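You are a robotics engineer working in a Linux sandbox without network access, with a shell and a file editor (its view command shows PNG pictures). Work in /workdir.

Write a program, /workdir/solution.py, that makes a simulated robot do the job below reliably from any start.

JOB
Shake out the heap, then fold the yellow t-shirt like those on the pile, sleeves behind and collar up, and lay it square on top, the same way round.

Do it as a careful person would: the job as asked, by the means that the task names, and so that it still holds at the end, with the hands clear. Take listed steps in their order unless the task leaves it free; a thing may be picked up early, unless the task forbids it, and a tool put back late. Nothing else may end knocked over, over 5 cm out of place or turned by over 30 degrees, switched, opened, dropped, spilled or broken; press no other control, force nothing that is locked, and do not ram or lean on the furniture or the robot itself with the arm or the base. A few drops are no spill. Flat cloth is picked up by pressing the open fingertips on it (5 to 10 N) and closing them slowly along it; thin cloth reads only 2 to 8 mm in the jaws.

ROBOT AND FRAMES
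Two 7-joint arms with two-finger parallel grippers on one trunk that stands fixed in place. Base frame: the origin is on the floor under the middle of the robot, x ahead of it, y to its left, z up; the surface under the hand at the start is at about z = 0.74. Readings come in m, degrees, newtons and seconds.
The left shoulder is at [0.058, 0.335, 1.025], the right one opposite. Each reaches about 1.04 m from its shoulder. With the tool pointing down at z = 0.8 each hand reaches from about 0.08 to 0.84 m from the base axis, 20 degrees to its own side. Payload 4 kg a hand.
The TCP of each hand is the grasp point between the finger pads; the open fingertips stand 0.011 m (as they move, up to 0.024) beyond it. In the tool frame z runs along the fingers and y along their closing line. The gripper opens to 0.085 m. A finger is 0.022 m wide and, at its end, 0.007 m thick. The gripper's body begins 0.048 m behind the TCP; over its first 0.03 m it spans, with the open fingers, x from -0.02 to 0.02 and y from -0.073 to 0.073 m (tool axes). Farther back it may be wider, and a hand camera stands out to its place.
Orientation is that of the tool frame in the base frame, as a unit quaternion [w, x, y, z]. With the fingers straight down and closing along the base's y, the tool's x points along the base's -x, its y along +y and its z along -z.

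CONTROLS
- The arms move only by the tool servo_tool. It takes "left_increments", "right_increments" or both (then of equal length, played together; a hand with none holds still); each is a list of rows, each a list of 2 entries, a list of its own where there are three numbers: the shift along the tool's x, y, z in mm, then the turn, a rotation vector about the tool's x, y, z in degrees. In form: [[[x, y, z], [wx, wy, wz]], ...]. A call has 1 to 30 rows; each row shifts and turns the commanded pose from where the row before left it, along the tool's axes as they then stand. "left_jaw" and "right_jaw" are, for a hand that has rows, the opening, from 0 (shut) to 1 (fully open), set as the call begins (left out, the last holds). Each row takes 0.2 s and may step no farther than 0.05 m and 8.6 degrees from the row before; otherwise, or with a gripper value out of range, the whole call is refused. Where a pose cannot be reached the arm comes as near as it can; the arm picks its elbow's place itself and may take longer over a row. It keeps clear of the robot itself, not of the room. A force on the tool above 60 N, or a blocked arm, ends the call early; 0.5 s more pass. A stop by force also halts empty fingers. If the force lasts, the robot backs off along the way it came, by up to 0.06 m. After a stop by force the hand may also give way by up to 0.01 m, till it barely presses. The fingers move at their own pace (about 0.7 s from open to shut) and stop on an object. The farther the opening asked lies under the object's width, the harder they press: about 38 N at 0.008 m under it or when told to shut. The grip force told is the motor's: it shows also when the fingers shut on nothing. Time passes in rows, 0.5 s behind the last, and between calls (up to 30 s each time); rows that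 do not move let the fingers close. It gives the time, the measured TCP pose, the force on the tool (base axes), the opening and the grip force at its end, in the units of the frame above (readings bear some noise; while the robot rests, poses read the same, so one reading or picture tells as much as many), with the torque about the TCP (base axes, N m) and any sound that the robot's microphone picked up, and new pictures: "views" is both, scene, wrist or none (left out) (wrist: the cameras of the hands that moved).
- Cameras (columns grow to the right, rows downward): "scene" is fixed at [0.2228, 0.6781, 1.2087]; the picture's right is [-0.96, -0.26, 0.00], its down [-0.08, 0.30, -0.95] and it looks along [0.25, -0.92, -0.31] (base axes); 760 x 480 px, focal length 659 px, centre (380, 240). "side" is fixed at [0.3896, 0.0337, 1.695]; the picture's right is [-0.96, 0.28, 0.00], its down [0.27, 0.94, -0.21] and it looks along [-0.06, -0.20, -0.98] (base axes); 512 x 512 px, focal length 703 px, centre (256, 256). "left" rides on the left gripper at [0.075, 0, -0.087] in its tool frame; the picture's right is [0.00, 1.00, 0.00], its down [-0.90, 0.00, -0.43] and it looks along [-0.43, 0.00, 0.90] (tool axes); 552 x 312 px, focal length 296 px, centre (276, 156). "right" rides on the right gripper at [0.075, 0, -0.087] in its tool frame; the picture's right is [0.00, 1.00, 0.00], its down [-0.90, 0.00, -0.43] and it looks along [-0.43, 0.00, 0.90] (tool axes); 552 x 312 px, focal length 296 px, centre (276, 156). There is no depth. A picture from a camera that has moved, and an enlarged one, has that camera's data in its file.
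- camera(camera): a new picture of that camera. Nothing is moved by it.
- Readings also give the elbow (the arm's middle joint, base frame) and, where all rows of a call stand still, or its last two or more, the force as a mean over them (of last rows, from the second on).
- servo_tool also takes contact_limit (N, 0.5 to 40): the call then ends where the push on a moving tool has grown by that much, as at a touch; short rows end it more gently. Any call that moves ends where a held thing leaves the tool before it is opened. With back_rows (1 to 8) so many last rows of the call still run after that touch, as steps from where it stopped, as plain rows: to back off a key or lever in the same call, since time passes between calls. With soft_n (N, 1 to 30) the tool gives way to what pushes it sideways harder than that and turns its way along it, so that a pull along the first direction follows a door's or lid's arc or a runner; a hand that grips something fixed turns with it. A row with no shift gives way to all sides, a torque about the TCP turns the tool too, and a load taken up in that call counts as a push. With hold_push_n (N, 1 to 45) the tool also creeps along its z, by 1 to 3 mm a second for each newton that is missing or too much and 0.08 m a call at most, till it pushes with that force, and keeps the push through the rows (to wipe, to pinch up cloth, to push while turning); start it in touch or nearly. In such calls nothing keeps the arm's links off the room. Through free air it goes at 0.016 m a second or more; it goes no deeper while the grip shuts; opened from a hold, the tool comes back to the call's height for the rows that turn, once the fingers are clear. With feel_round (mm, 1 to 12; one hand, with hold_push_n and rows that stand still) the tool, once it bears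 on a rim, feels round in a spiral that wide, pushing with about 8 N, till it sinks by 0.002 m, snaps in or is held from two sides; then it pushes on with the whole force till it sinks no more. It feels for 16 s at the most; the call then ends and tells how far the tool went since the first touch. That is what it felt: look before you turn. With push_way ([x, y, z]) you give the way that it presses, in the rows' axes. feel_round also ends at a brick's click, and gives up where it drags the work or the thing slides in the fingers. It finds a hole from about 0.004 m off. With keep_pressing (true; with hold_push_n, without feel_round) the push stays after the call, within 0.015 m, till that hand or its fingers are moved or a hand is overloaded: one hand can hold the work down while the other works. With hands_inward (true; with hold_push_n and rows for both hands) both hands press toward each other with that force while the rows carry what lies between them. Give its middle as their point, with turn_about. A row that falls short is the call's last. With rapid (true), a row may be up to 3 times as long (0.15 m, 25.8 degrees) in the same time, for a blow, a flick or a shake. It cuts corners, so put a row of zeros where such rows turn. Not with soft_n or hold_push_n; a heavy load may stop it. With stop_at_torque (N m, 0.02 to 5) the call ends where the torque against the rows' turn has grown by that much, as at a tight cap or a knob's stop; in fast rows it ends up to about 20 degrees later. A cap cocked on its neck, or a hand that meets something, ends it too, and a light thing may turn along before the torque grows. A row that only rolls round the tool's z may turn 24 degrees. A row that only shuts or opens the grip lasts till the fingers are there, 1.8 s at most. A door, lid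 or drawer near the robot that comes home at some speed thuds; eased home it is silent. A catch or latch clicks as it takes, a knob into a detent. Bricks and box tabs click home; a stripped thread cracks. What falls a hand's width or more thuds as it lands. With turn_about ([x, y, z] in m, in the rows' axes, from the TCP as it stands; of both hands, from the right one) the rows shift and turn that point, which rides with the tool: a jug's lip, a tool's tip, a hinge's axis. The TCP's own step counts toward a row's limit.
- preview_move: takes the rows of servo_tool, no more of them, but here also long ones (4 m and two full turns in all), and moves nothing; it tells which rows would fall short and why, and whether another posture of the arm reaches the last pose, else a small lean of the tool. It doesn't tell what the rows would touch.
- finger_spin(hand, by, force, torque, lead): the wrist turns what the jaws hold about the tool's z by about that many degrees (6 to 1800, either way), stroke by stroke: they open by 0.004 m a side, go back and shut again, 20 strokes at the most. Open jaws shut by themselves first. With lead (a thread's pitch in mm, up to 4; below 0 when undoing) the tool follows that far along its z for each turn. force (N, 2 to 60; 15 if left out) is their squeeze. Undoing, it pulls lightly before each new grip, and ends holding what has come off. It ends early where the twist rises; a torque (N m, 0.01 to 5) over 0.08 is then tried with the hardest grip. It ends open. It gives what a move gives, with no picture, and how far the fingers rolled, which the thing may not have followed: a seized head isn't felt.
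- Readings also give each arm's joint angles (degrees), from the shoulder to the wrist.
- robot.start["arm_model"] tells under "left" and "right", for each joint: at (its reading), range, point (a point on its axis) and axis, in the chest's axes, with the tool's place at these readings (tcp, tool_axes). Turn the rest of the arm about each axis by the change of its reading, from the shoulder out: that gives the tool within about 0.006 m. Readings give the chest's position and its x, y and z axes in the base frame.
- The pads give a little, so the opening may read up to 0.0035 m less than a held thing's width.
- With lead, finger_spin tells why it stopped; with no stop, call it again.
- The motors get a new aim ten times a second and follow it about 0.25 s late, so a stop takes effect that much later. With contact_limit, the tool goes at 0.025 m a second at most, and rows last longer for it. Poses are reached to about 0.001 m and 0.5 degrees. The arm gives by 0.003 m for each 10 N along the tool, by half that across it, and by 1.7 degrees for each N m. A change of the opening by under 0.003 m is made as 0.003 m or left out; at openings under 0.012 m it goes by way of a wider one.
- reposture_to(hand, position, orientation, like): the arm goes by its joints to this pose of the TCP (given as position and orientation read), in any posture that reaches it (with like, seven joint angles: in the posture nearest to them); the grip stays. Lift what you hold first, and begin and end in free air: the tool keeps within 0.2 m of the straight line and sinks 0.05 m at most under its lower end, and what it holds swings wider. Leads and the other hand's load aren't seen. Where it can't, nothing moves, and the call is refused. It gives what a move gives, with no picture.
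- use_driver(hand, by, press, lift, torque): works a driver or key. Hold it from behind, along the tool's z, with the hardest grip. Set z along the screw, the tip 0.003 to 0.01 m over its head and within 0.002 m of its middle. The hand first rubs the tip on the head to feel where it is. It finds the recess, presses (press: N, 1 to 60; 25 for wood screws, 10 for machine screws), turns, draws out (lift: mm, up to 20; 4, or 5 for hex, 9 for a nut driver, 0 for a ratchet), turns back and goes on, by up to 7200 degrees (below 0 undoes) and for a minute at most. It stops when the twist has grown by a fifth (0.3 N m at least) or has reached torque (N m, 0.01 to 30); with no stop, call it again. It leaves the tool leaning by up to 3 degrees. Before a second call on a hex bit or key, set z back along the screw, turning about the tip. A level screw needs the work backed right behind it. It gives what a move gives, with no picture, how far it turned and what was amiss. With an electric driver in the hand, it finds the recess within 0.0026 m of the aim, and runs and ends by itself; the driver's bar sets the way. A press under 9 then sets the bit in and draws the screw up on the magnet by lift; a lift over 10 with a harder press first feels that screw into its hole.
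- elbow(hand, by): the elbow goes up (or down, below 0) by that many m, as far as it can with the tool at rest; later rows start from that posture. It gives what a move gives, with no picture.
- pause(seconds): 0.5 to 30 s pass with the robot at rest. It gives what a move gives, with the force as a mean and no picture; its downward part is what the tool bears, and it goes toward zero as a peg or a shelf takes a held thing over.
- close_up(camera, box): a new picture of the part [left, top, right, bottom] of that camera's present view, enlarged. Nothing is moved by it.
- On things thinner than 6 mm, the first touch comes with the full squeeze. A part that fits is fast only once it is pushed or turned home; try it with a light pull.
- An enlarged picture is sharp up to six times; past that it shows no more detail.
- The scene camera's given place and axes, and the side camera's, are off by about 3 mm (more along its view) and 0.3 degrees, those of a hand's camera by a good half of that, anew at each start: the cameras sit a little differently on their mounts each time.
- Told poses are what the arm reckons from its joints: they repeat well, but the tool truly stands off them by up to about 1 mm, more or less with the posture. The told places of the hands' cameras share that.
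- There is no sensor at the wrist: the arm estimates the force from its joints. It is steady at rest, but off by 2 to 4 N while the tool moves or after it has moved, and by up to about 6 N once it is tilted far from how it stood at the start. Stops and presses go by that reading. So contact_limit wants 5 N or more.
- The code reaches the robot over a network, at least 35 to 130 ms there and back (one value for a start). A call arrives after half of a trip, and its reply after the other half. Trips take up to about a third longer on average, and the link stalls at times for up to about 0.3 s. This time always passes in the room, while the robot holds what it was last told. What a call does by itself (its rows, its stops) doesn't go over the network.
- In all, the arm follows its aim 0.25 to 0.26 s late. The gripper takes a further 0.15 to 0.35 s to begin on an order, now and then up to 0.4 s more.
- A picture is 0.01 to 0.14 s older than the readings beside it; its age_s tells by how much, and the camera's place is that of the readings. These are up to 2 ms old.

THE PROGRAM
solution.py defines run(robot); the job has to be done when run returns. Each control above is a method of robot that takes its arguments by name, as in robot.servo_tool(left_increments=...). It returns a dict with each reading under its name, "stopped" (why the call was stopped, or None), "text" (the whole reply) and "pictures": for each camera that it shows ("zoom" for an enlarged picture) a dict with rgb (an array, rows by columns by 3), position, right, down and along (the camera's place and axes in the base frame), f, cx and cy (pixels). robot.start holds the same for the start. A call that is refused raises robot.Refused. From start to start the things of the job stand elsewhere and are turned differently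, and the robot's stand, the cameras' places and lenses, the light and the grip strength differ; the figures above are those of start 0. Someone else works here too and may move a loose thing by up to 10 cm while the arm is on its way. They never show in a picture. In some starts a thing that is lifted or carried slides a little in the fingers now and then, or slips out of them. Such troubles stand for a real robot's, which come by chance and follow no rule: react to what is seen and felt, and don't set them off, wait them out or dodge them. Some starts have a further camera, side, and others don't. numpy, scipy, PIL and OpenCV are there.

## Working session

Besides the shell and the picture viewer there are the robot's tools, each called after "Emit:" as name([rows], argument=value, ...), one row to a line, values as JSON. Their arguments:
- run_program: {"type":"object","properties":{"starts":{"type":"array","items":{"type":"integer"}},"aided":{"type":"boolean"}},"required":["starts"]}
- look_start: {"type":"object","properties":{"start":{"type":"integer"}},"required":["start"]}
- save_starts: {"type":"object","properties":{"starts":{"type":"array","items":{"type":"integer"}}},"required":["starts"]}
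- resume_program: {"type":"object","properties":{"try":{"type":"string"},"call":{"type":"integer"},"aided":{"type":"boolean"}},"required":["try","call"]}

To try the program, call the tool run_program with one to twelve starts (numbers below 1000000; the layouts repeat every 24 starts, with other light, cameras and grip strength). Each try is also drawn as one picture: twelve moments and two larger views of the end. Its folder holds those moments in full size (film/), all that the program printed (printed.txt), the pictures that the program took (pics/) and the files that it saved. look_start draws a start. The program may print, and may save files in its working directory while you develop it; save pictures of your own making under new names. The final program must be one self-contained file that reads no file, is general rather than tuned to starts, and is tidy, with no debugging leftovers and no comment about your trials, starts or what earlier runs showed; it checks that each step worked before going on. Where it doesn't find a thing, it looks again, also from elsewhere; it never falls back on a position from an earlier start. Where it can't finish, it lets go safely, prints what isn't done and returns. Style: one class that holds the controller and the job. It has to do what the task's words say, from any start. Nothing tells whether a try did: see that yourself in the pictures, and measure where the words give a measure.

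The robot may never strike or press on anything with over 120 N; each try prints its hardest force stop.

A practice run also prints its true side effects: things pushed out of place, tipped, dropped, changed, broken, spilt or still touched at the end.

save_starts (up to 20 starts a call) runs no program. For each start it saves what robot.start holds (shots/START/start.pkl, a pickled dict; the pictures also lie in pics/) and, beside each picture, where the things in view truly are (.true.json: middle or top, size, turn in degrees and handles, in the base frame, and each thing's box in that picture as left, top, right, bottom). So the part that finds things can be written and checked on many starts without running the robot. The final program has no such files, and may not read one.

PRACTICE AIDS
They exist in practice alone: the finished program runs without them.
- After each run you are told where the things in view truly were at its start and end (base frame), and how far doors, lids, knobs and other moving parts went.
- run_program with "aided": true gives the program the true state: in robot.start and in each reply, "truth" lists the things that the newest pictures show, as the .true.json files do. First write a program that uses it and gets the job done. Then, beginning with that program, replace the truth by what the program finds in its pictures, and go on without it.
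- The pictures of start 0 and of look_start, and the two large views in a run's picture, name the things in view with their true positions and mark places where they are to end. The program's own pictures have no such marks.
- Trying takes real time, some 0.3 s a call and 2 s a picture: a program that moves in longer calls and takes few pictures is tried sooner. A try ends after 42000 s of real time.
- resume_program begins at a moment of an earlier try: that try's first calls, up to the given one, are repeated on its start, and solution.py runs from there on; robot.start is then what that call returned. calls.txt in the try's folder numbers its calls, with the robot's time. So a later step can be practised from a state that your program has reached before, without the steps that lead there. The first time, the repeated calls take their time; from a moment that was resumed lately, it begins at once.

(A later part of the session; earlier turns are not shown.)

```bash
cd /workdir; head -c 29000 src/d_job.py
```

```text
    # ------------------------------------------------------------------ shaking out

    def choose_places(self):
        """Choose the sideways middle of the free room, and the handiest places in it to lay the shirt for folding."""
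        pile = self.pile.corners()[:, 1]
        rooms = (pile.max() + 0.275, self.left_end - 0.26), (self.right_end + 0.26, pile.min() - 0.275)
        low, high = max(rooms, key=lambda room: room[1] - room[0])
        self.work_y = float(np.clip(0.0, low, high)) if low < high else (low + high) / 2

        hem, neck, half = -SHIRT_LENGTH / 2, SHIRT_LENGTH / 2, SHIRT_WIDTH / 2
        flank = [*np.linspace((hem, half), (0.03, half), 5), (0.03, 0.19), (neck - 0.07, 0.2), (neck, 0.06), (neck + 0.02, 0.05)]
        rim = np.array([(along, side * aside) for along, aside in flank for side in (1, -1)])
        both, sides = np.array([[1, 1], [1, -1]]), np.array([[hem + 0.018, half - 0.013], [neck - ARMHOLE, half + 0.015]])
        moves = [       # weight; prices of being out of reach and of an awkward pinch; points, goals and closing way in the shirt's axes
            (0.3, 100, 0, both * (hem, half - 0.015), both * (hem, half - 0.015), (0, 1)),
            *((1, 5, 1, sides * side, sides * side * (1, 0.4), (0, 1)) for side in both),
            (0.5, 5, 1, both * (neck - 0.04, 0.068), both * (hem + 0.12, 0.068), (1, 0))]

        def cost(place):
            points = place.points(rim)
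            gaps = np.r_[points.min(0) - (self.near + 0.02, self.right_end + 0.02), (self.far - 0.08, self.left_end - 0.02) - points.max(0),
                         self.pile.outside(points).min() - 0.055]
            efforts = [weight * min(effort(dict(zip(hands, place.points(grips)))) for hands in (HANDS, HANDS[::-1])) for weight, _, _, grips, *_ in moves]
            return 1000 * np.maximum(-gaps, 0).sum() + 15 * max(0.025 - gaps[-1], 0) + sum(efforts)

        def handicap(place, price, stance_price, grips, goals, closing):
            closing = place.point(*closing) - place.middle
            plan = self.share_out(place.points(grips), closing, place.points(goals))
            if not plan:
                return price
            stances = [self.level_stance(*grip, closing) for grip in plan.points.items()]
            return min(price, stance_price * sum(abs(line - heading(closing)) / 30 + (np.linalg.norm(tilt) / MOST_LEAN) ** 4 for line, tilt in stances))

        offers = []
        for turn in range(135, 226, 5):
            places = [Rectangle(np.array([self.near + x, self.work_y + y]), direction(turn), SHIRT_LENGTH, SHIRT_WIDTH)
                      for x in np.arange(0.225, 0.29, 0.015) for y in np.arange(-0.1, 0.11, 0.02)]
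            prices = [(cost(place) + sum(handicap(place, *move[1:]) for move in moves), place) for place in sorted(places, key=cost)[:8]]
            offers.append(min(prices, key=lambda offer: offer[0]))
        offers.sort(key=lambda offer: offer[0])
        self.flat_places = [place for price, place in offers if price < offers[0][0] + 3]

    @staticmethod
    def pair(middle, turn, span):
        """Two points for the hands, their line turned so far from lying crosswise."""
        return {hand: middle + SIDE[hand] * span / 2 * direction(90 + turn) for hand in HANDS}

    def swing(self, points, middle, turn, heights):
        """A course that carries two points to another middle and turn without changing their span."""
        start, first, span = (points[LEFT] + points[RIGHT]) / 2, bearing(points), distance(*points.values())
        return [(self.pair(start + (middle - start) * share, first + (turn - first) * share, span), np.interp(share, (0, 1), heights))
                for share in np.linspace(0, 1, 2 + int(abs(turn - first) / 25))]

    def spread(self, view, corners, closing, goals, start, hang):
        """Lift the shirt by two corners, draw it taut, shake it and trail it out from start until the corners lie at their goals.

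        Returns where the corners are laid, or None if the arms cannot take it on.
        """
        plan = self.share_out(corners, closing, goals)
        if not plan:
            return None
        points = self.pinch(plan, SPREAD_BITE, MAP[view["shirt"]].mean(0))
        turn, end = bearing(plan.goals), np.mean(goals, axis=0)
        way, shaking, high = unit(end - start), np.array([min(self.near + 0.28, 0.6), self.work_y]), hang + 0.13
        self.lead(self.swing(points, shaking, turn, (0.17, high)), 0.07)
        span = self.stretch(max(distance(*goals), distance(*corners)))
        self.lead([(self.pair(shaking, turn, span), high)])
        self.shake()
        self.lead([(self.pair(start, turn, span), hang + 0.03), (self.pair(end - 0.09 * way, turn, span), 0.07)], 0.06)
        self.lead([(self.pair(end - 0.03 * way, turn, span), 0.025), (self.pair(end, turn, span), 0.01)], 0.03)
        self.let_go()
        return list(self.pair(end, turn, span).values())

    @staticmethod
    def shows_front(view):
        return area(view["blue"]) > 0.0025

    def has_room(self, place):
        """Whether the shirt fits on the table beside the pile in a place."""
        rim = place._replace(width=place.width + 0.06).corners()
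        rim = np.concatenate(np.linspace(rim, np.roll(rim, 1, axis=0), 8))
        return self.pile.outside(rim).min() > 0.04 and self.right_end < rim[:, 1].min() and rim[:, 1].max() < self.left_end

    def spread_by_hem(self, view, shirt):
        """Take the hem's corners and lay the shirt on its front: in a place for folding, or crosswise if that is too far a turn.

        Returns whether the arms could.
        """
        near_hem = view["shirt"] & (shirt.local(MAP)[0] < 0.05 - shirt.length / 2)
        corners = [tip(near_hem, unit(side * across(shirt.up) - shirt.up), 0.006) + shirt.up * 0.008 - side * across(shirt.up) * 0.012
                   for side in ((-1, 1) if self.shows_front(view) else (1, -1))]
        crosswise = [Rectangle(np.array([self.near + 0.24, self.work_y + y]), direction(turn), SHIRT_LENGTH, SHIRT_WIDTH)
                     for turn in (-100, 100, -85, 85) for y in np.sign(turn) * np.arange(0, 0.25, 0.06)]
        for place in [*self.flat_places, *filter(self.has_room, crosswise)]:
            goals = [place.point(-place.length / 2, side * (place.width - 0.035) / 2) for side in (1, -1)]
            if self.spread(view, corners, corners[0] - corners[1], goals, place.point(place.length / 2 + 0.04, 0), place.length - 0.01):
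                return True
        return False

    def free_corners(self, view):
        """The corners of the outline that the fingers can get at, each as (point to pinch, outward direction, sharpness)."""
        return [(point - 0.017 * way, way, sharpness) for point, way, sharpness in self.find_corners(view["shirt"])
                if self.pile.outside(point) > 0.035 and self.near + 0.005 < point[0] < self.far - 0.06]

    def spread_by_corners(self, view, shirt, held):
        """Take the sleeves, or else the two corners that lie farthest apart, but not those held last. Returns where they are laid, or None."""
        pairs = sorted(itertools.combinations(self.free_corners(view), 2),
                       key=lambda pair: -distance(pair[0][0] + 0.017 * pair[0][1], pair[1][0] + 0.017 * pair[1][1]) - pair[0][2] - pair[1][2])
        pairs = [(first[0], second[0]) for first, second in pairs[:6]]
        if shirt:
            upper = view["shirt"] & (shirt.local(MAP)[0] > 0)
            pairs.insert(0, [tip(upper, unit(side * across(shirt.up) + 0.3 * shirt.up), 0.03) for side in (1, -1)])
        goals = list(self.pair(np.array([self.near + 0.065, self.work_y]), 0, SLEEVE_SPAN + 0.02).values())
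        start = np.array([min(self.far - 0.08, 0.86), self.work_y])
        for pair in pairs:
            first, second = sorted(pair, key=lambda point: -point[1])
            if distance(first, second) < 0.12 or held and all(min(distance(point, other) for other in held) < 0.06 for point in pair):
                continue
            for corners in ((first, second), (second, first)):
                if laid := self.spread(view, corners, across(first - second), goals, start, 0.3):
                    return laid
        return None

    def toss_by_corner(self, view):
        middle = MAP[view["shirt"]].mean(0)
        corners = sorted(self.free_corners(view), key=lambda corner: -distance(corner[0], middle))[:3] or [(middle, direction(0), 0)]
        self.toss(*corners[self.chance.integers(len(corners))][:2], middle)

    def toss(self, point, way, middle, floor=0.0):
        """Pinch the shirt with one hand along a plane vector, lift it, shake it and trail it out across the free room."""
        side = -1.0 if point[1] > middle[1] else 1.0
        start, end = (np.array([self.near + 0.22, self.work_y + side * y]) for y in (-0.2, 0.22))
        plan = self.share_out([point], way, [end])
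        if not plan:
            raise Setback("the shirt is out of reach")
        (hand, point), = self.pinch(plan, SPREAD_BITE, middle, floor + 0.004 + 0.25 * floor).items()
        self.lead([({hand: point}, 0.2 + 3 * floor), ({hand: (start + end) / 2}, 0.56)], 0.07)
        self.shake()
        self.lead([({hand: start}, 0.5), ({hand: end - [0, 0.04 * side]}, 0.08)], 0.06)
        self.lead([({hand: end}, 0.012)])
        self.let_go()

    def lies_ready(self, view, shirt):
        """Whether the shirt lies on its front in a place for folding, with body, shoulders and collar spread out to their full size."""
        if self.shows_front(view) or all(shirt.up @ place.up < 0.95 or distance(shirt.middle, place.middle) > 0.06 for place in self.flat_places):
            return False
        along, aside = shirt.local(outline(view["shirt"]))
        below_top = shirt.length / 2 - along
        flanks, shoulders = aside[(along > 0.025 - shirt.length / 2) & (below_top > 0.2)], aside[abs(below_top - 0.06) < 0.004]
        tips_along, tips_aside = shirt.local(self.find_collar(view, shirt))
        return (abs(shirt.length - SHIRT_LENGTH) < 0.022 and abs(abs(flanks) - shirt.width / 2).max() < 0.02
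                and min(shoulders.max(), -shoulders.min()) > 0.115 and tips_along.min() > shirt.length / 2 - 0.015
                and abs(tips_aside.mean()) < 0.025 and abs(np.ptp(tips_aside) - COLLAR_WIDTH) < 0.025)

    def shake_out(self):
        """Shake the shirt and spread it until it lies ready for folding. Returns its view and its rectangle, from mid-hem to mid-collar."""
        held, repeats = None, 0
        while True:
            view = self.look()
            shirt = self.find_hem(view)
            if shirt and self.lies_ready(view, shirt):
                hem = shirt.point(-shirt.length / 2, 0)
                up = unit(self.find_collar(view, shirt).mean(0) - hem)
                return view, shirt._replace(middle=hem + up * shirt.length / 2, up=up)
            if not self.spreads_left:
                raise GiveUp("the shirt could not be shaken out flat")
            self.spreads_left -= 1
            try:
                if shirt and repeats < 3 and self.spread_by_hem(view, shirt):
                    held, repeats = None, repeats + 1
                    continue
                held, repeats = self.spread_by_corners(view, shirt, held), 0
                if not held:
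                    self.toss_by_corner(view)
            except Setback as setback:
                print("Shaking out anew:", setback)
                self.put_down()

    # ------------------------------------------------------------------ folding

    def turn_over(self, choices, crease, way, bite, stroke=0.0, heights=(0.004, 0.012), rolls=(0, 0), draw=0.0):
        """Pinch the cloth, draw it so far back and lay it over a crease, given by a point on it and the way across it.

        Of the choices, each a list of one or two points, the first that the arms can take on is pinched. Returns its number of points.
        """
        def goal(point):
            beyond = (crease - point) @ way
            return point + way * (max(2 * beyond - bite / 2, beyond + bite / 2) - draw)

        for points, rolls in itertools.product(choices, dict.fromkeys([rolls, (rolls[0] / 2, rolls[1]), (0, rolls[1]), (0, 0)])):
            plan = self.share_out(points, way, [goal(point) + stroke * way for point in points], rolls)
            if plan and (len(points) == 1 or not stroke or max(map(np.linalg.norm, plan.tilts.values())) < MOST_LEAN):
                break
        else:
            raise Setback("the fold is out of reach")
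        held = self.pinch(plan, bite, np.mean(list(plan.goals.values()), axis=0) + 0.1 * way, heights[0])
        starts = {hand: point - draw * way for hand, point in held.items()}
        ends = {hand: goal(point) + 0.002 * unit(point - np.mean(list(held.values()), axis=0)) for hand, point in held.items()}
        if draw:
            self.lead([(held, 0.045), (starts, 0.045)], 0.025)
        self.swing_over(starts, ends, heights, rolls[1] - rolls[0], way)
        self.let_go(stroke * way, 0.018 if stroke else bite)
        return len(starts)

    def swing_over(self, starts, ends, heights, roll, way):
        """Lead the hands through half a circle; a pair rolls its inner sides forward meanwhile, so that the cloth between them turns over too."""
        radius = {hand: distance(starts[hand], ends[hand]) / 2 for hand in starts}
        self.lead([({hand: starts[hand] + (ends[hand] - starts[hand]) * (1 - np.cos(np.pi * share)) / 2 for hand in starts},
                    {hand: np.interp(share, (0, 1), heights) + 0.95 * radius[hand] * np.sin(np.pi * share) for hand in starts},
                    None, self.rolled(self.twist, starts, way, np.interp(share, (0.15, 0.7), (0, roll))))
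                   for share in np.linspace(0, 1, 7 + int(max(radius.values()) / 0.025))[1:]])

    def fold_side(self, view, shirt, side):
        """Fold one side onto the back by the hem's corner and the sleeve, then whatever still sticks out beyond the pile's width."""
        half = self.pile.width / 2
        marks = [shirt.length / 2 - ARMHOLE, 0.018 - shirt.length / 2]
        crease = np.c_[marks, side * (half + np.array([ARMHOLE_ALLOWANCE, HEM_ALLOWANCE])) - CREASE_SHIFT]
        for turn in range(5):
            along, aside = shirt.local(MAP[view["shirt"]])
            if marks:
                points = [shirt.point(at, side * min((side * aside[abs(along - at) < 0.008]).max() - SIDE_BITE / 2, shirt.width / 2 + SLEEVE_GRIP))
                          for at in marks]
            elif (side * aside).max() > half + 0.012:
                points = [tip(view["shirt"], side * across(shirt.up), 0.006) - side * across(shirt.up) * (SIDE_BITE / 2 - 0.002)]
            else:
                return view, shirt
            if turn == 4:
                break
            high, low = shirt.points(crease)
            try:
                marks = marks[self.turn_over([points, points[:1]], low, -side * across(unit(high - low)), SIDE_BITE, SIDE_STROKE):]
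            except Setback as setback:
                print("Looking at the side anew:", setback)
                self.let_go()
            before, view = view, self.look()
            shirt = self.follow(shirt, before["shirt"], view["shirt"], lambda along, aside: side * aside < 0.06)
        raise Setback("a side does not stay folded")

    def best_draw(self, strip):
        """How far to draw a shirt with folded sides along by its shoulders, so that both of its ends are easy to reach."""
        def price(draw):
            place = strip._replace(middle=strip.point(draw, 0))
            shoulders, crease, hem = (place.points(np.array([(at, 0.08), (at, -0.08)])) for at in (strip.length / 2 - 0.04, 0, 0.04 - strip.length / 2))
            if shoulders[:, 0].min() < 0.27 or crease[:, 0].min() < self.near + 0.05 or self.pile.outside(np.r_[shoulders, crease]).min() < 0.08:
                return np.inf
            return 4 * draw + sum(weight * min(effort(dict(zip(hands, end))) for hands in (HANDS, HANDS[::-1])) for weight, end in ((1, shoulders), (2, crease), (1, hem)))

        return min(np.arange(0, MOST_DRAW + 0.001, 0.02), key=price)

    def fold_in_half(self, view, shirt):
        """Lay the shoulders over onto the hem, so that the front with the collar comes on top."""
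        strip = fit_rectangle(view["shirt"], shirt.up)
        if abs(strip.width - self.pile.width) > 0.03 or abs(strip.length - shirt.length) > 0.03:
            raise Setback("the sides are not folded to the pile's width")
        depth = HALF_INSET + HALF_BITE / 2
        choices = strip.points(shoulder_grips(view["shirt"], strip, depth)), [strip.point(end_of(view["shirt"], strip, 0) - depth, 0)]
        self.turn_over(choices, strip.point(strip.length * (0.5 - UPPER_SHARE), 0), -strip.up, HALF_BITE,
                       heights=(0.008, HALF_LANDING), rolls=HALF_ROLLS, draw=self.best_draw(strip))
        return -strip.up

    # ------------------------------------------------------------------ stacking

    def find_packet(self, up):
        """The folded shirt on the table, as a rectangle from its crease up; up is roughly the way to its collar."""
        view = self.look()
        packet = fit_rectangle(view["shirt"], up)
        if (area(view["blue"]) < 0.002 or packet.up @ up < 0.95 or abs(packet.length - self.pile.length) > 0.04
                or abs(packet.width - self.pile.width) > 0.035 or packet.outside(outline(view["shirt"])).max() > 0.035):
            raise Setback("the shirt is not folded like those on the pile")
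        along, aside = packet.local(outline(view["shirt"]))
        edge = (abs(aside) < packet.width / 2 - 0.015) & (along < 0)
        slant, offset = np.polyfit(aside[edge], along[edge], 1)
        up = unit(packet.up - slant * across(packet.up))
        length = self.pile.length + 0.008
        packet = Rectangle(packet.point(offset, 0) + up * length / 2, up, length, packet.width)
        along, aside = packet.local(outline(view["shirt"]))
        flanks = [np.median(aside[(abs(along + 0.045) < 0.035) & (side * aside > 0)]) for side in (1, -1)]
        return packet._replace(middle=packet.point(0, np.mean(flanks)), width=np.ptp(flanks))

    def carry(self, packet):
        """Lift the folded shirt by the ends of its crease, so that it hangs smooth, and lay it on the pile, collar first."""
        along, level = (CREASE_BITE - packet.length) / 2, self.pile_top - TABLE_Z
        grips = np.array([(along, side * (packet.width / 2 - CREASE_INSET)) for side in (1, -1)])
        plan = self.share_out(packet.points(grips), packet.up, self.pile.points(grips))
        if not plan:
            raise Setback("the pile is out of reach")
        points = self.pinch(plan, CREASE_BITE, packet.middle, 0.01)

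        def over_pile(short):
            return {hand: self.pile.point(*packet.local(point + short * packet.up)) for hand, point in points.items()}

        hang = packet.length / 2 - along
        high, start = hang + level + 0.045, over_pile(hang + DRAG)
        lifted = {hand: point - along * packet.up for hand, point in points.items()}
        self.lead([(lifted, high)])
        self.lead(self.swing(lifted, np.mean(list(start.values()), axis=0), bearing(start), (high, high)))
        self.lead([(start, level + hang + 0.01), (over_pile(0.03), level + 0.055), (over_pile(0), level + 0.032), (over_pile(0), level + 0.018)], 0.025)
        self.let_go(opening=0.024)

    def lies_square(self):
        """Whether the shirt on top of the pile is smooth and shows its print like the one below, with nothing hanging over."""
        picture = self.picture_over(self.pile.middle)
        try:
            sun, up, waves = self.find_print(picture, self.pile_top + 0.025)
        except Setback:
            return False
        pile_sun, pile_up, pile_waves = self.pile_print
        view = self.classify(picture, self.pile_top + 0.01)
        cloth = blobs(morph(view["yellow"], cv2.MORPH_OPEN, 0.002), 0)[0]
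        return (abs((sun - pile_sun) @ self.pile.up) < 0.025 and abs((sun - pile_sun) @ across(self.pile.up)) < 0.018
                and up @ pile_up > np.cos(np.radians(12)) and waves > 0.7 * pile_waves and self.pile.outside(MAP[cloth]).max() < 0.02
                and self.is_smooth(view, self.pile))

    def stack(self, up, last_attempt):
        """Lay the folded shirt on the pile; if it does not lie neatly there, take it off again."""
        self.look_at_pile()
        self.carry(self.find_packet(up))
        if self.lies_square():
            return
        if last_attempt:
            raise GiveUp("the shirt lies on the pile, but not neatly")
        self.take_off_pile()
        raise Setback("the shirt did not lie neatly on the pile")

    def take_off_pile(self):
        self.toss(self.pile.point(0.02, 0), self.pile.up, self.pile.point(-0.05, 0), self.pile_top - TABLE_Z)

    # ------------------------------------------------------------------ the job

    def work(self, attempts=3):
        for attempt in range(1, attempts + 1):
            try:
                self.survey()
                view, shirt = self.shake_out()
                for side in (1, -1):
                    view, shirt = self.fold_side(view, shirt, side)
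                self.stack(self.fold_in_half(view, shirt), attempt == attempts)
                return
            except (Setback, ValueError, self.robot.Refused) as setback:
                print("Beginning anew:", setback)
                self.put_down()
        raise GiveUp("the shirt is not folded and not on the pile")
```

```bash
cd /workdir; tail -c +29001 src/d_job.py | head -c 29000
```

```text
(no output)
```

```bash
cd /workdir; cat src/z_dev.py; cat src/y_final.py; cat gen.py; cat mk.sh; ls runs | tail -30; nproc
```

```text
import time, builtins
class Dev(Folder):
    V = {}
    def __init__(self, robot):
        self.t0 = time.time(); self.k = 0; self.truths = {}; self.view = None
        self.logf = open("log.txt", "w")
        self.reading = robot.start
        outer = self
        globals()["print"] = lambda *a: outer.log("PRINT", *a)
        class Spy:
            start = robot.start; Refused = robot.Refused; n = 0
            def __getattr__(s, name):
                def call(**kw):
                    r = getattr(robot, name)(**kw); s.n += 1
                    for t in r.get("truth") or []: outer.truths[t["name"]] = t
                    odd = {k: str(v)[:60] for k, v in r.items() if not k.startswith(("left_", "right_", "chest", "left joints", "right joints", "stopped in")) and k not in ("text", "clock", "pictures", "truth", "stops so far") and v is not None and "times" not in k}
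                    if "clock" in r:
                        f = lambda v, n=3: " ".join(f"{x:.{n}f}" for x in v)
                        outer.log(f"#{s.n} {name} rows={len(kw.get('left_increments') or kw.get('right_increments') or [])}", {k: v for k, v in kw.items() if "incr" not in k and "jaw" not in k and k not in ("position", "orientation", "like")}, *[f"| {h[0]} {f(r[h+'_position'],4)} E {f(r[h+'_elbow'],2) if h+'_elbow' in r else ''} F {f(r[h+'_contact_force'],1)} w {r[h+'_width']*1000:.1f}" for h in HANDS if h + "_increments" in kw or name == "elbow"], ("ODD " + str(odd)) if odd else "", clock=r["clock"])
                    return r
                return call
        super().__init__(Spy())
    def log(self, *a, clock=None):
        builtins.print(f"[{time.time()-self.t0:5.0f} {clock or self.reading.get('clock', 0):5.1f}]", *a, file=self.logf, flush=True)
    def note(self, *a):
        self.log("NOTE", *[f"R({x.middle.round(3)} {heading(x.up):.1f} L{x.length:.3f} W{x.width:.3f})" if isinstance(x, Rectangle) else np.round(x, 3) if isinstance(x, (np.ndarray, float)) else x for x in a])
    def choose_places(self):
        self.flat_places = None; super().choose_places(); self.spreads_left = self.V.get("spreads", 5)
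        self.flat_places.sort(key=lambda p: -np.sign(heading(p.up)) * self.V.get("prefer", 0))
        self.note(self.near, self.far, self.right_end, self.left_end, self.pile, self.pile_top, self.work_y, self.flat_places[0], [round(heading(p.up)) for p in self.flat_places])
    def is_smooth(self, view, packet):
        along, aside = packet.local(MAP)
        chest = morph(view["yellow"], cv2.MORPH_ERODE, 0.006) & (along > 0.01) & (along < packet.length / 2) & (abs(aside) < 0.06)
        self.note("smooth", float((cv2.morphologyEx(view["light"], cv2.MORPH_BLACKHAT, disc(0.012))[chest] > 0.25).mean()))
        return super().is_smooth(view, packet)
    def best_draw(self, strip):
        d = super().best_draw(strip); self.note("draw", d); return d
    def swing_over(self, starts, ends, heights, roll, way):
        import sys
        if sys._getframe(2).f_code.co_name != "fold_in_half" or len(starts) < 2: return super().swing_over(starts, ends, heights, roll, way)
        first = dict(self.twist); r0 = sys._getframe(1).f_locals["rolls"][0]
        def neck(tag, ends=ends):
            self.stand(HANDS, 1, views="wrist"); t = self.truths.get("yellow t-shirt")
            if t: self.note("NECK", tag, f"ahead {(np.array(t['neck'][:2]) - np.mean(list(ends.values()), axis=0)) @ way * 1000:.0f} z {(t['neck'][2] - TABLE_Z) * 1000:.0f}", [self.reading[h + "_width"] for h in HANDS])
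        for r1 in self.V.get("tests", ()):
            try: super().swing_over(starts, ends, (heights[0], 0.035), r1 - r0, way)
            except Setback as e: self.note("test", r1, e); self.check_hold(); continue
            neck(f"{r0}>{r1}")
            self.twist = self.rolled(first, starts, way, r1 - r0)
            super().swing_over(ends, starts, (0.035, 0.045), r0 - r1, way); self.twist = first; neck('back', starts)
        super().swing_over(starts, ends, heights, roll, way); neck(f"{r0}>{r0 + roll} last")
    def stack(self, *a):
        try: super().stack(*a)
        finally:
            for how in self.V.get("relay", ()) if self.V.get("carried") else (): self.relay(*how); self.lies_square()
            if self.V.get("toss_end") and self.V.get("carried"): self.take_off_pile(); self.put_down(); self.look_at_pile(); self.look()
    extra = 0
    def stations(self, points, *a, **k):
        r = super().stations(points, *a, **k)
        return {h: (p, y, t + self.extra * unit(points[OTHER[h]] - points[h])) for h, (p, y, t) in r.items()} if self.extra else r
    def carry(self, packet):
        self.packet = packet; super().carry(packet)
    def relay(self, bias, splay):
        self.note("relay", bias, splay); packet = self.packet._replace(middle=self.pile.middle, up=self.pile.up)
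        along, level = (CREASE_BITE - packet.length) / 2, self.pile_top - TABLE_Z
        grips = packet.points(np.array([(along, side * (packet.width / 2 - CREASE_INSET)) for side in (1, -1)]))
        plan = self.share_out(grips, packet.up, grips)
        if not plan: return self.note("no relay plan")
        points = self.pinch(plan, CREASE_BITE, packet.middle, level + 0.012)
        def over(short, aside=0): return {h: p + short * packet.up + aside * across(packet.up) for h, p in points.items()}
        hang = packet.length / 2 - along
        self.lead([(over(0.02), level + 0.08), (over(hang - 0.02), level + hang + 0.03)])
        self.extra = splay
        self.lead([(over(hang + DRAG, bias), level + hang + 0.045)]); self.snap("hang")
        self.lead([(over(hang + DRAG, bias), level + hang + 0.01), (over(0.03), level + 0.055)], 0.025); self.extra = 0
        self.lead([(over(0), level + 0.032), (over(0), level + 0.018)], 0.025)
        self.let_go(opening=0.024)
    def look_at_pile(self):
        super().look_at_pile(); self.note("pile", self.pile, "call", self.robot.n)
    def look(self):
        self.view = super().look(); self.show("look"); return self.view
    def find_hem(self, view):
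        shirt = super().find_hem(view); self.note("hem", shirt)
        if self.V.pop("toss_first", 0):
            self.toss_by_corner(view); view.update(self.look()); return self.find_hem(view)
        return shirt
    def shake_out(self):
        r = super().shake_out(); self.note("flat", r[1], "call", self.robot.n); return r
    def fold_side(self, *a):
        r = super().fold_side(*a); self.note("side", r[1], "strip", fit_rectangle(r[0]["shirt"], r[1].up), "call", self.robot.n); return r
    def find_packet(self, up):
        try: p = super().find_packet(up)
        finally: self.note("packet fit", fit_rectangle(self.view["shirt"], up), area(self.view["blue"]))
        self.note("packet", p); return p
    def snap(self, name):
        try:
            r = self.robot.camera(camera="scene"); self.j = getattr(self, "j", 0) + 1
            cv2.imwrite(f"c{self.j}_{name}.jpg", r["pictures"]["scene"]["rgb"][..., ::-1])
        except Exception as e: self.log("snap failed", e)
    def lead(self, *a):
        import sys
        super().lead(*a)
        if sys._getframe(1).f_code.co_name == "carry" and self.V.get("snap", 0): self.snap("carry")
    def stretch(self, *a):
        s = super().stretch(*a); self.note("span", s); return s
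    def plan_grips(self, points, closing, goals, rolls=(0, 0)):
        try:
            r = super().plan_grips(points, closing, goals, rolls); self.planned = (closing, rolls); return r
        except Setback as e:
            if self.flat_places: self.log("NOPLAN", e, rolls, {h[0]: (points[h].round(2).tolist(), goals[h].round(2).tolist()) for h in points})
            raise
    def pinch(self, plan, *a, **k):
        points, closing = plan.points, self.planned[0]
        self.log("PINCH", {h[0]: (points[h].round(3).tolist(), round(float((plan.twist[h] + 90 + bearing(points) - heading(closing) + 90) % 180 - 90)), round(float(np.linalg.norm(plan.tilts[h])))) for h in points})
        self.show("look", points.values(), again=True)
        r = super().pinch(plan, *a, **k)
        self.note("held", [self.reading[h + "_width"] for h in r], "RETRY" * any(distance(r[h], points[h]) > 1e-4 for h in r))
        return r
    def show(self, name, points=(), again=False):
        self.k += not again; view = self.view
        img = cv2.resize(view["image"][..., ::-1], None, fx=2, fy=2, interpolation=cv2.INTER_CUBIC)
        px = lambda p: tuple((cell_of(p[:2])[::-1] * 2 + 0.5).round().astype(int).tolist())
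        cs, _ = cv2.findContours(view["shirt"].astype(np.uint8), cv2.RETR_LIST, cv2.CHAIN_APPROX_NONE)
        cv2.drawContours(img, [c * 2 for c in cs], -1, (255, 0, 255), 1)
        for p in points: cv2.circle(img, px(p), 6, (0, 0, 255), 2)
        t = self.truths.get("yellow t-shirt")
        if t:
            for p, s in zip(t["own_corners"] + [t["neck"]], "HhSsN"): cv2.putText(img, s, px(np.array(p) + [-0.006, 0.006, 0]), 0, 0.6, (255, 255, 0), 2)
            if not again: self.log("TRUTH", self.k, {k: v for k, v in t.items() if k not in ("name", "corners")})
        c = (cell_of(MAP[view["shirt"]].min(0) / 2 + MAP[view["shirt"]].max(0) / 2)[::-1] * 2).tolist()
        if not again: np.savez_compressed(f"s{self.k:02d}.npz", shirt=view["shirt"], blue=view["blue"], light=(view.get("light", view["shirt"]) * morph(view["shirt"], cv2.MORPH_DILATE, 0.01)).astype(np.float16))
        cv2.imwrite(f"s{self.k:02d}.png", cv2.getRectSubPix(img, (540, 540), tuple(c)))
    def lies_square(self):
        ok = super().lies_square(); self.V['carried'] = 1
        picture = self.reading["pictures"][LEFT if self.pile.middle[1] > 0.1 else RIGHT]
        try:
            sun, up, waves = self.find_print(picture, self.pile_top + 0.025)
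            cloth = blobs(morph(self.classify(picture, self.pile_top + 0.01)["yellow"], cv2.MORPH_OPEN, 0.002), 0)[0]
            self.note("square", ok, "sun", np.array(self.pile.local(sun)) - self.pile.local(self.pile_print[0]), "turn", heading(up) - heading(self.pile_print[1]), "waves", waves / self.pile_print[2], "over", self.pile.outside(MAP[cloth]).max())
        except Setback: self.note("square: no print")
        self.is_smooth(self.classify(picture, self.pile_top + 0.01), self.pile)
        np.savez_compressed(f"endpic{self.k+1}.npz", pile=np.r_[self.pile.middle, self.pile.up, self.pile.length, self.pile.width, self.pile_top], prnt=np.r_[self.pile_print[0], self.pile_print[1], self.pile_print[2]], **{k: v for k, v in picture.items() if k in ("rgb", "position", "right", "down", "along", "f", "cx", "cy")})
        self.log("TRUTH end", self.truths.get("yellow t-shirt"))
        pic = self.enlarge(LEFT if self.pile.middle[1] > 0.1 else RIGHT, picture, self.pile._replace(length=0.26, width=0.26).corners(), self.pile_top)
        a, b = np.meshgrid(np.arange(.15, -.15, -.3 / 540), np.arange(.15, -.15, -.3 / 540), indexing="ij")
        o = np.dstack([self.pile.point(a[..., None], b[..., None]), np.full(a.shape, self.pile_top + 0.015)]) - pic["position"]; d = o @ pic["along"]
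        im = cv2.remap(pic["rgb"][..., ::-1].copy(), (pic["cx"] + pic["f"] * (o @ pic["right"]) / d - .5).astype("f"), (pic["cy"] + pic["f"] * (o @ pic["down"]) / d - .5).astype("f"), cv2.INTER_CUBIC)
        np.savez_compressed(f's{self.k+1:02d}_end.npz', im=im); cv2.rectangle(im, (108, 90), (432, 450), (0, 255, 0), 1)
        self.k += 1; cv2.imwrite(f"s{self.k:02d}_end.png", im)
        if self.V.pop("reject_once", 0): return False
        return ok

def dev_run(robot, V):
    d = Dev(robot); d.V = dict(V); d.note("variant", V)
    globals().update({k: v for k, v in V.items() if k.isupper()})
    try:
        d.work(V.get("attempts", 3))
    except Exception:
        import traceback
        d.log(traceback.format_exc()); builtins.print(traceback.format_exc()[-80:])


def run(robot):
    folder = Folder(robot)
    try:
        folder.work()
    except (GiveUp, robot.Refused) as reason:
        with contextlib.suppress(robot.Refused):
            folder.put_down()
        print("Not done:", reason)
import pickle
def gen(VS):
    st={s:pickle.load(open(f'shots/{s}/start.pkl','rb'))['left_position'] for s in VS}
    open('src/y_gen.py','w').write(f'''
STARTS = {st}
VARIANTS = {VS}

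def run(robot):
    dev_run(robot, VARIANTS[min(STARTS, key=lambda s: distance(STARTS[s], robot.start["left_position"]))])
''')
cd /workdir; cat src/a_head.py src/b_motion.py src/c_vision.py src/d_job.py src/z_dev.py ${1:-src/y_run.py} > solution.py; python3 -m py_compile solution.py; date
016_start22
016_start3
016_start4
016_start5
016_start7
016_start9
017_start0
017_start10
017_start12
017_start14
017_start15
017_start19
017_start22
017_start3
017_start4
017_start5
017_start7
017_start9
018_start0
018_start10
018_start12
018_start14
018_start15
018_start19
018_start22
018_start3
018_start4
018_start5
018_start7
018_start9
2
```

```bash
cd /workdir; cat ba.py; cat sy.py; cat mm.py; ls runs/018_*3 | head -50; cat runs/018_*_3/printed.txt 2>/dev/null | head -80
```

```text
"""strip, packet, end side by side: ba.py glob..."""
import sys,glob,re,cv2,numpy as np
cells=[]; import os; N=int(os.environ.get('N',1))
def crop(f,h,w=190,ht=230,sc=0.85):
    i=cv2.imread(f); M=cv2.getRotationMatrix2D((270.,270.),-h,sc); M[:,2]+=np.array([w/2,ht/2])-270
    o=cv2.warpAffine(i,M,(w,ht),flags=cv2.INTER_AREA); return np.clip(o*min(2.0,215/np.percentile(o[...,2],97)),0,255).astype(np.uint8)
for g in sys.argv[1:]:
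  for d in sorted(glob.glob('runs/'+g)):
    k=None; row=[]; strip=None
    for l in open(d+'/log.txt'):
        m=re.search(r'TRUTH (\d+) ',l)
        if m: k=int(m.group(1))
        m=re.search(r'strip R\(\[.*?\] (\S+) L(\S+) W(\S+)\)',l)
        if m: strip=(k,float(m.group(1)),m.group(3))
        m=re.search(r'NOTE packet fit R\(\[.*?\] (\S+) L(\S+) W(\S+)\)',l)
        if m and strip:
            row=[crop(f'{d}/s{strip[0]:02d}.png',strip[1]+180*0,130,230,.54),crop(f'{d}/s{k:02d}.png',float(m.group(1)))]
            e=[f for f in sorted(glob.glob(d+'/s*_end.png')) if int(f[-10:-8])>k]
            row+=[crop(e[i],0,220,230,.47) if len(e)>i else np.zeros((230,220,3),np.uint8) for i in range(N)]
            o=np.hstack(row); cv2.putText(o,f"{d[5:].replace('start','')} sW{strip[2]} L{m.group(2)} W{m.group(3)}",(2,11),0,.42,(255,255,255),1); cells.append(o); strip=None
cols=4-N; cells+=[cells[0]*0]*(-len(cells)%cols)
cv2.imwrite('v/m.png',np.vstack([np.hstack(cells[i:i+cols]) for i in range(0,len(cells),cols)]))
"""symmetry of strips and ends: sy.py glob"""
import sys,glob,re,numpy as np
import solution as S, off
def R(m): x,y,h,l,w=map(float,m.groups()); return S.Rectangle(np.array([x,y]),S.direction(h),l,w)
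P=r' R\(\[\s*(\S+)\s+(\S+)\s*\] (\S+) L(\S+) W(\S+)\)'
for g in sys.argv[1:]:
  for d in sorted(glob.glob('runs/'+g)):
    T=None; strip=None; out=''; var=''
    for l in open(d+'/log.txt'):
        if 'NOTE variant' in l: var=' '.join(f'{k[:4]}{k[-4:]}{v}' for k,v in eval(l.split('variant')[1]).items() if k not in('attempts',))
        m=re.search(r'TRUTH (\d+|end) (.*)',l)
        if m:
            T=eval(m.group(2))
            if m.group(1)=='end' and T:
                pile=off.true_pile(int(d.split('start')[1])); f=lambda p:'%4.0f,%4.0f'%tuple(1e3*np.array(pile.local(np.array(p[:2]))))
                a,b=pile.local(np.array(T['corners'])[:,:2])
                out+=f" | END N{f(T['neck'])} "+' '.join(f(p) for p in T['own_corners'])+f" box a{a.min()*1e3:4.0f}{a.max()*1e3:4.0f} b{b.min()*1e3:5.0f}{b.max()*1e3:4.0f} top{(T['top_z']-.789)*1e3:3.0f}"
        m=re.search('strip'+P,l)
        if m and T:
            s=R(m); a=lambda p:s.local(np.array(p[:2]))[1]*1e3
            c=T['own_corners']
            out=f"h{S.heading(s.up):5.0f} W{s.width*1e3:3.0f} N{a(T['neck']):4.0f} hem{a(c[0]):4.0f}{a(c[1]):4.0f} slv{a(c[2]):4.0f}{a(c[3]):4.0f}"
    print(d[5:].replace('start','').ljust(7),out,var[:30])
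"""montage of dev pictures: mm.py PX pattern cols run...   (cols 0: one row a run)"""
import sys, glob, cv2, numpy as np, re
px=int(sys.argv[1]); pat=re.compile(sys.argv[2]); cols=int(sys.argv[3]); rows=[]; ims=[]
def crop(f):
    o=cv2.resize(cv2.imread(f),(px,px),interpolation=cv2.INTER_AREA)
    o=np.clip(o*min(2.0,200/np.percentile(o[...,2],97)),0,255).astype(np.uint8)
    cv2.putText(o,f.split('start')[1].replace('/',' ')[:-4],(2,12),0,0.42,(255,255,255),1); return o
for r in sys.argv[4:]:
    row=[crop(f) for f in sorted(glob.glob(f'runs/{r}/s[0-9]*.png')) if pat.search(f.split('/')[-1])]
    if cols<=0: rows.append(row)
    else: ims+=row
if cols>0: rows=[ims[i:i+cols] for i in range(0,len(ims),cols)]
n=max(map(len,rows)); cv2.imwrite('v/m.png',np.vstack([np.hstack(r+[np.zeros((px,px,3),np.uint8)]*(n-len(r))) for r in rows]))
c1_hang.jpg
calls.txt
endpic7.npz
endpic8.npz
film
film.png
log.txt
pics
printed.txt
s01.npz
s01.png
s02.npz
s02.png
s03.npz
s03.png
s04.npz
s04.png
s05.npz
s05.png
s06.npz
s06.png
s07.png
s07_end.npz
s07_end.png
s08_end.npz
s08_end.png
solution.py
```

```bash
cd /workdir; N=2 python3 ba.py '018_*'; cp v/m.png v/m18.png; N=1 python3 ba.py '013_*' '014_*'; cp v/m.png v/m13.png; N=1 python3 ba.py '015_*' '016_*'; cp v/m.png v/m15.png;  ls runs | cut -c1-3 | sort | uniq -c
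```

```text
      1 004
      1 005
      3 006
     12 007
      6 008
     12 009
     12 010
      8 011
     10 012
     12 013
     12 014
     12 015
     12 016
     12 017
     12 018
```

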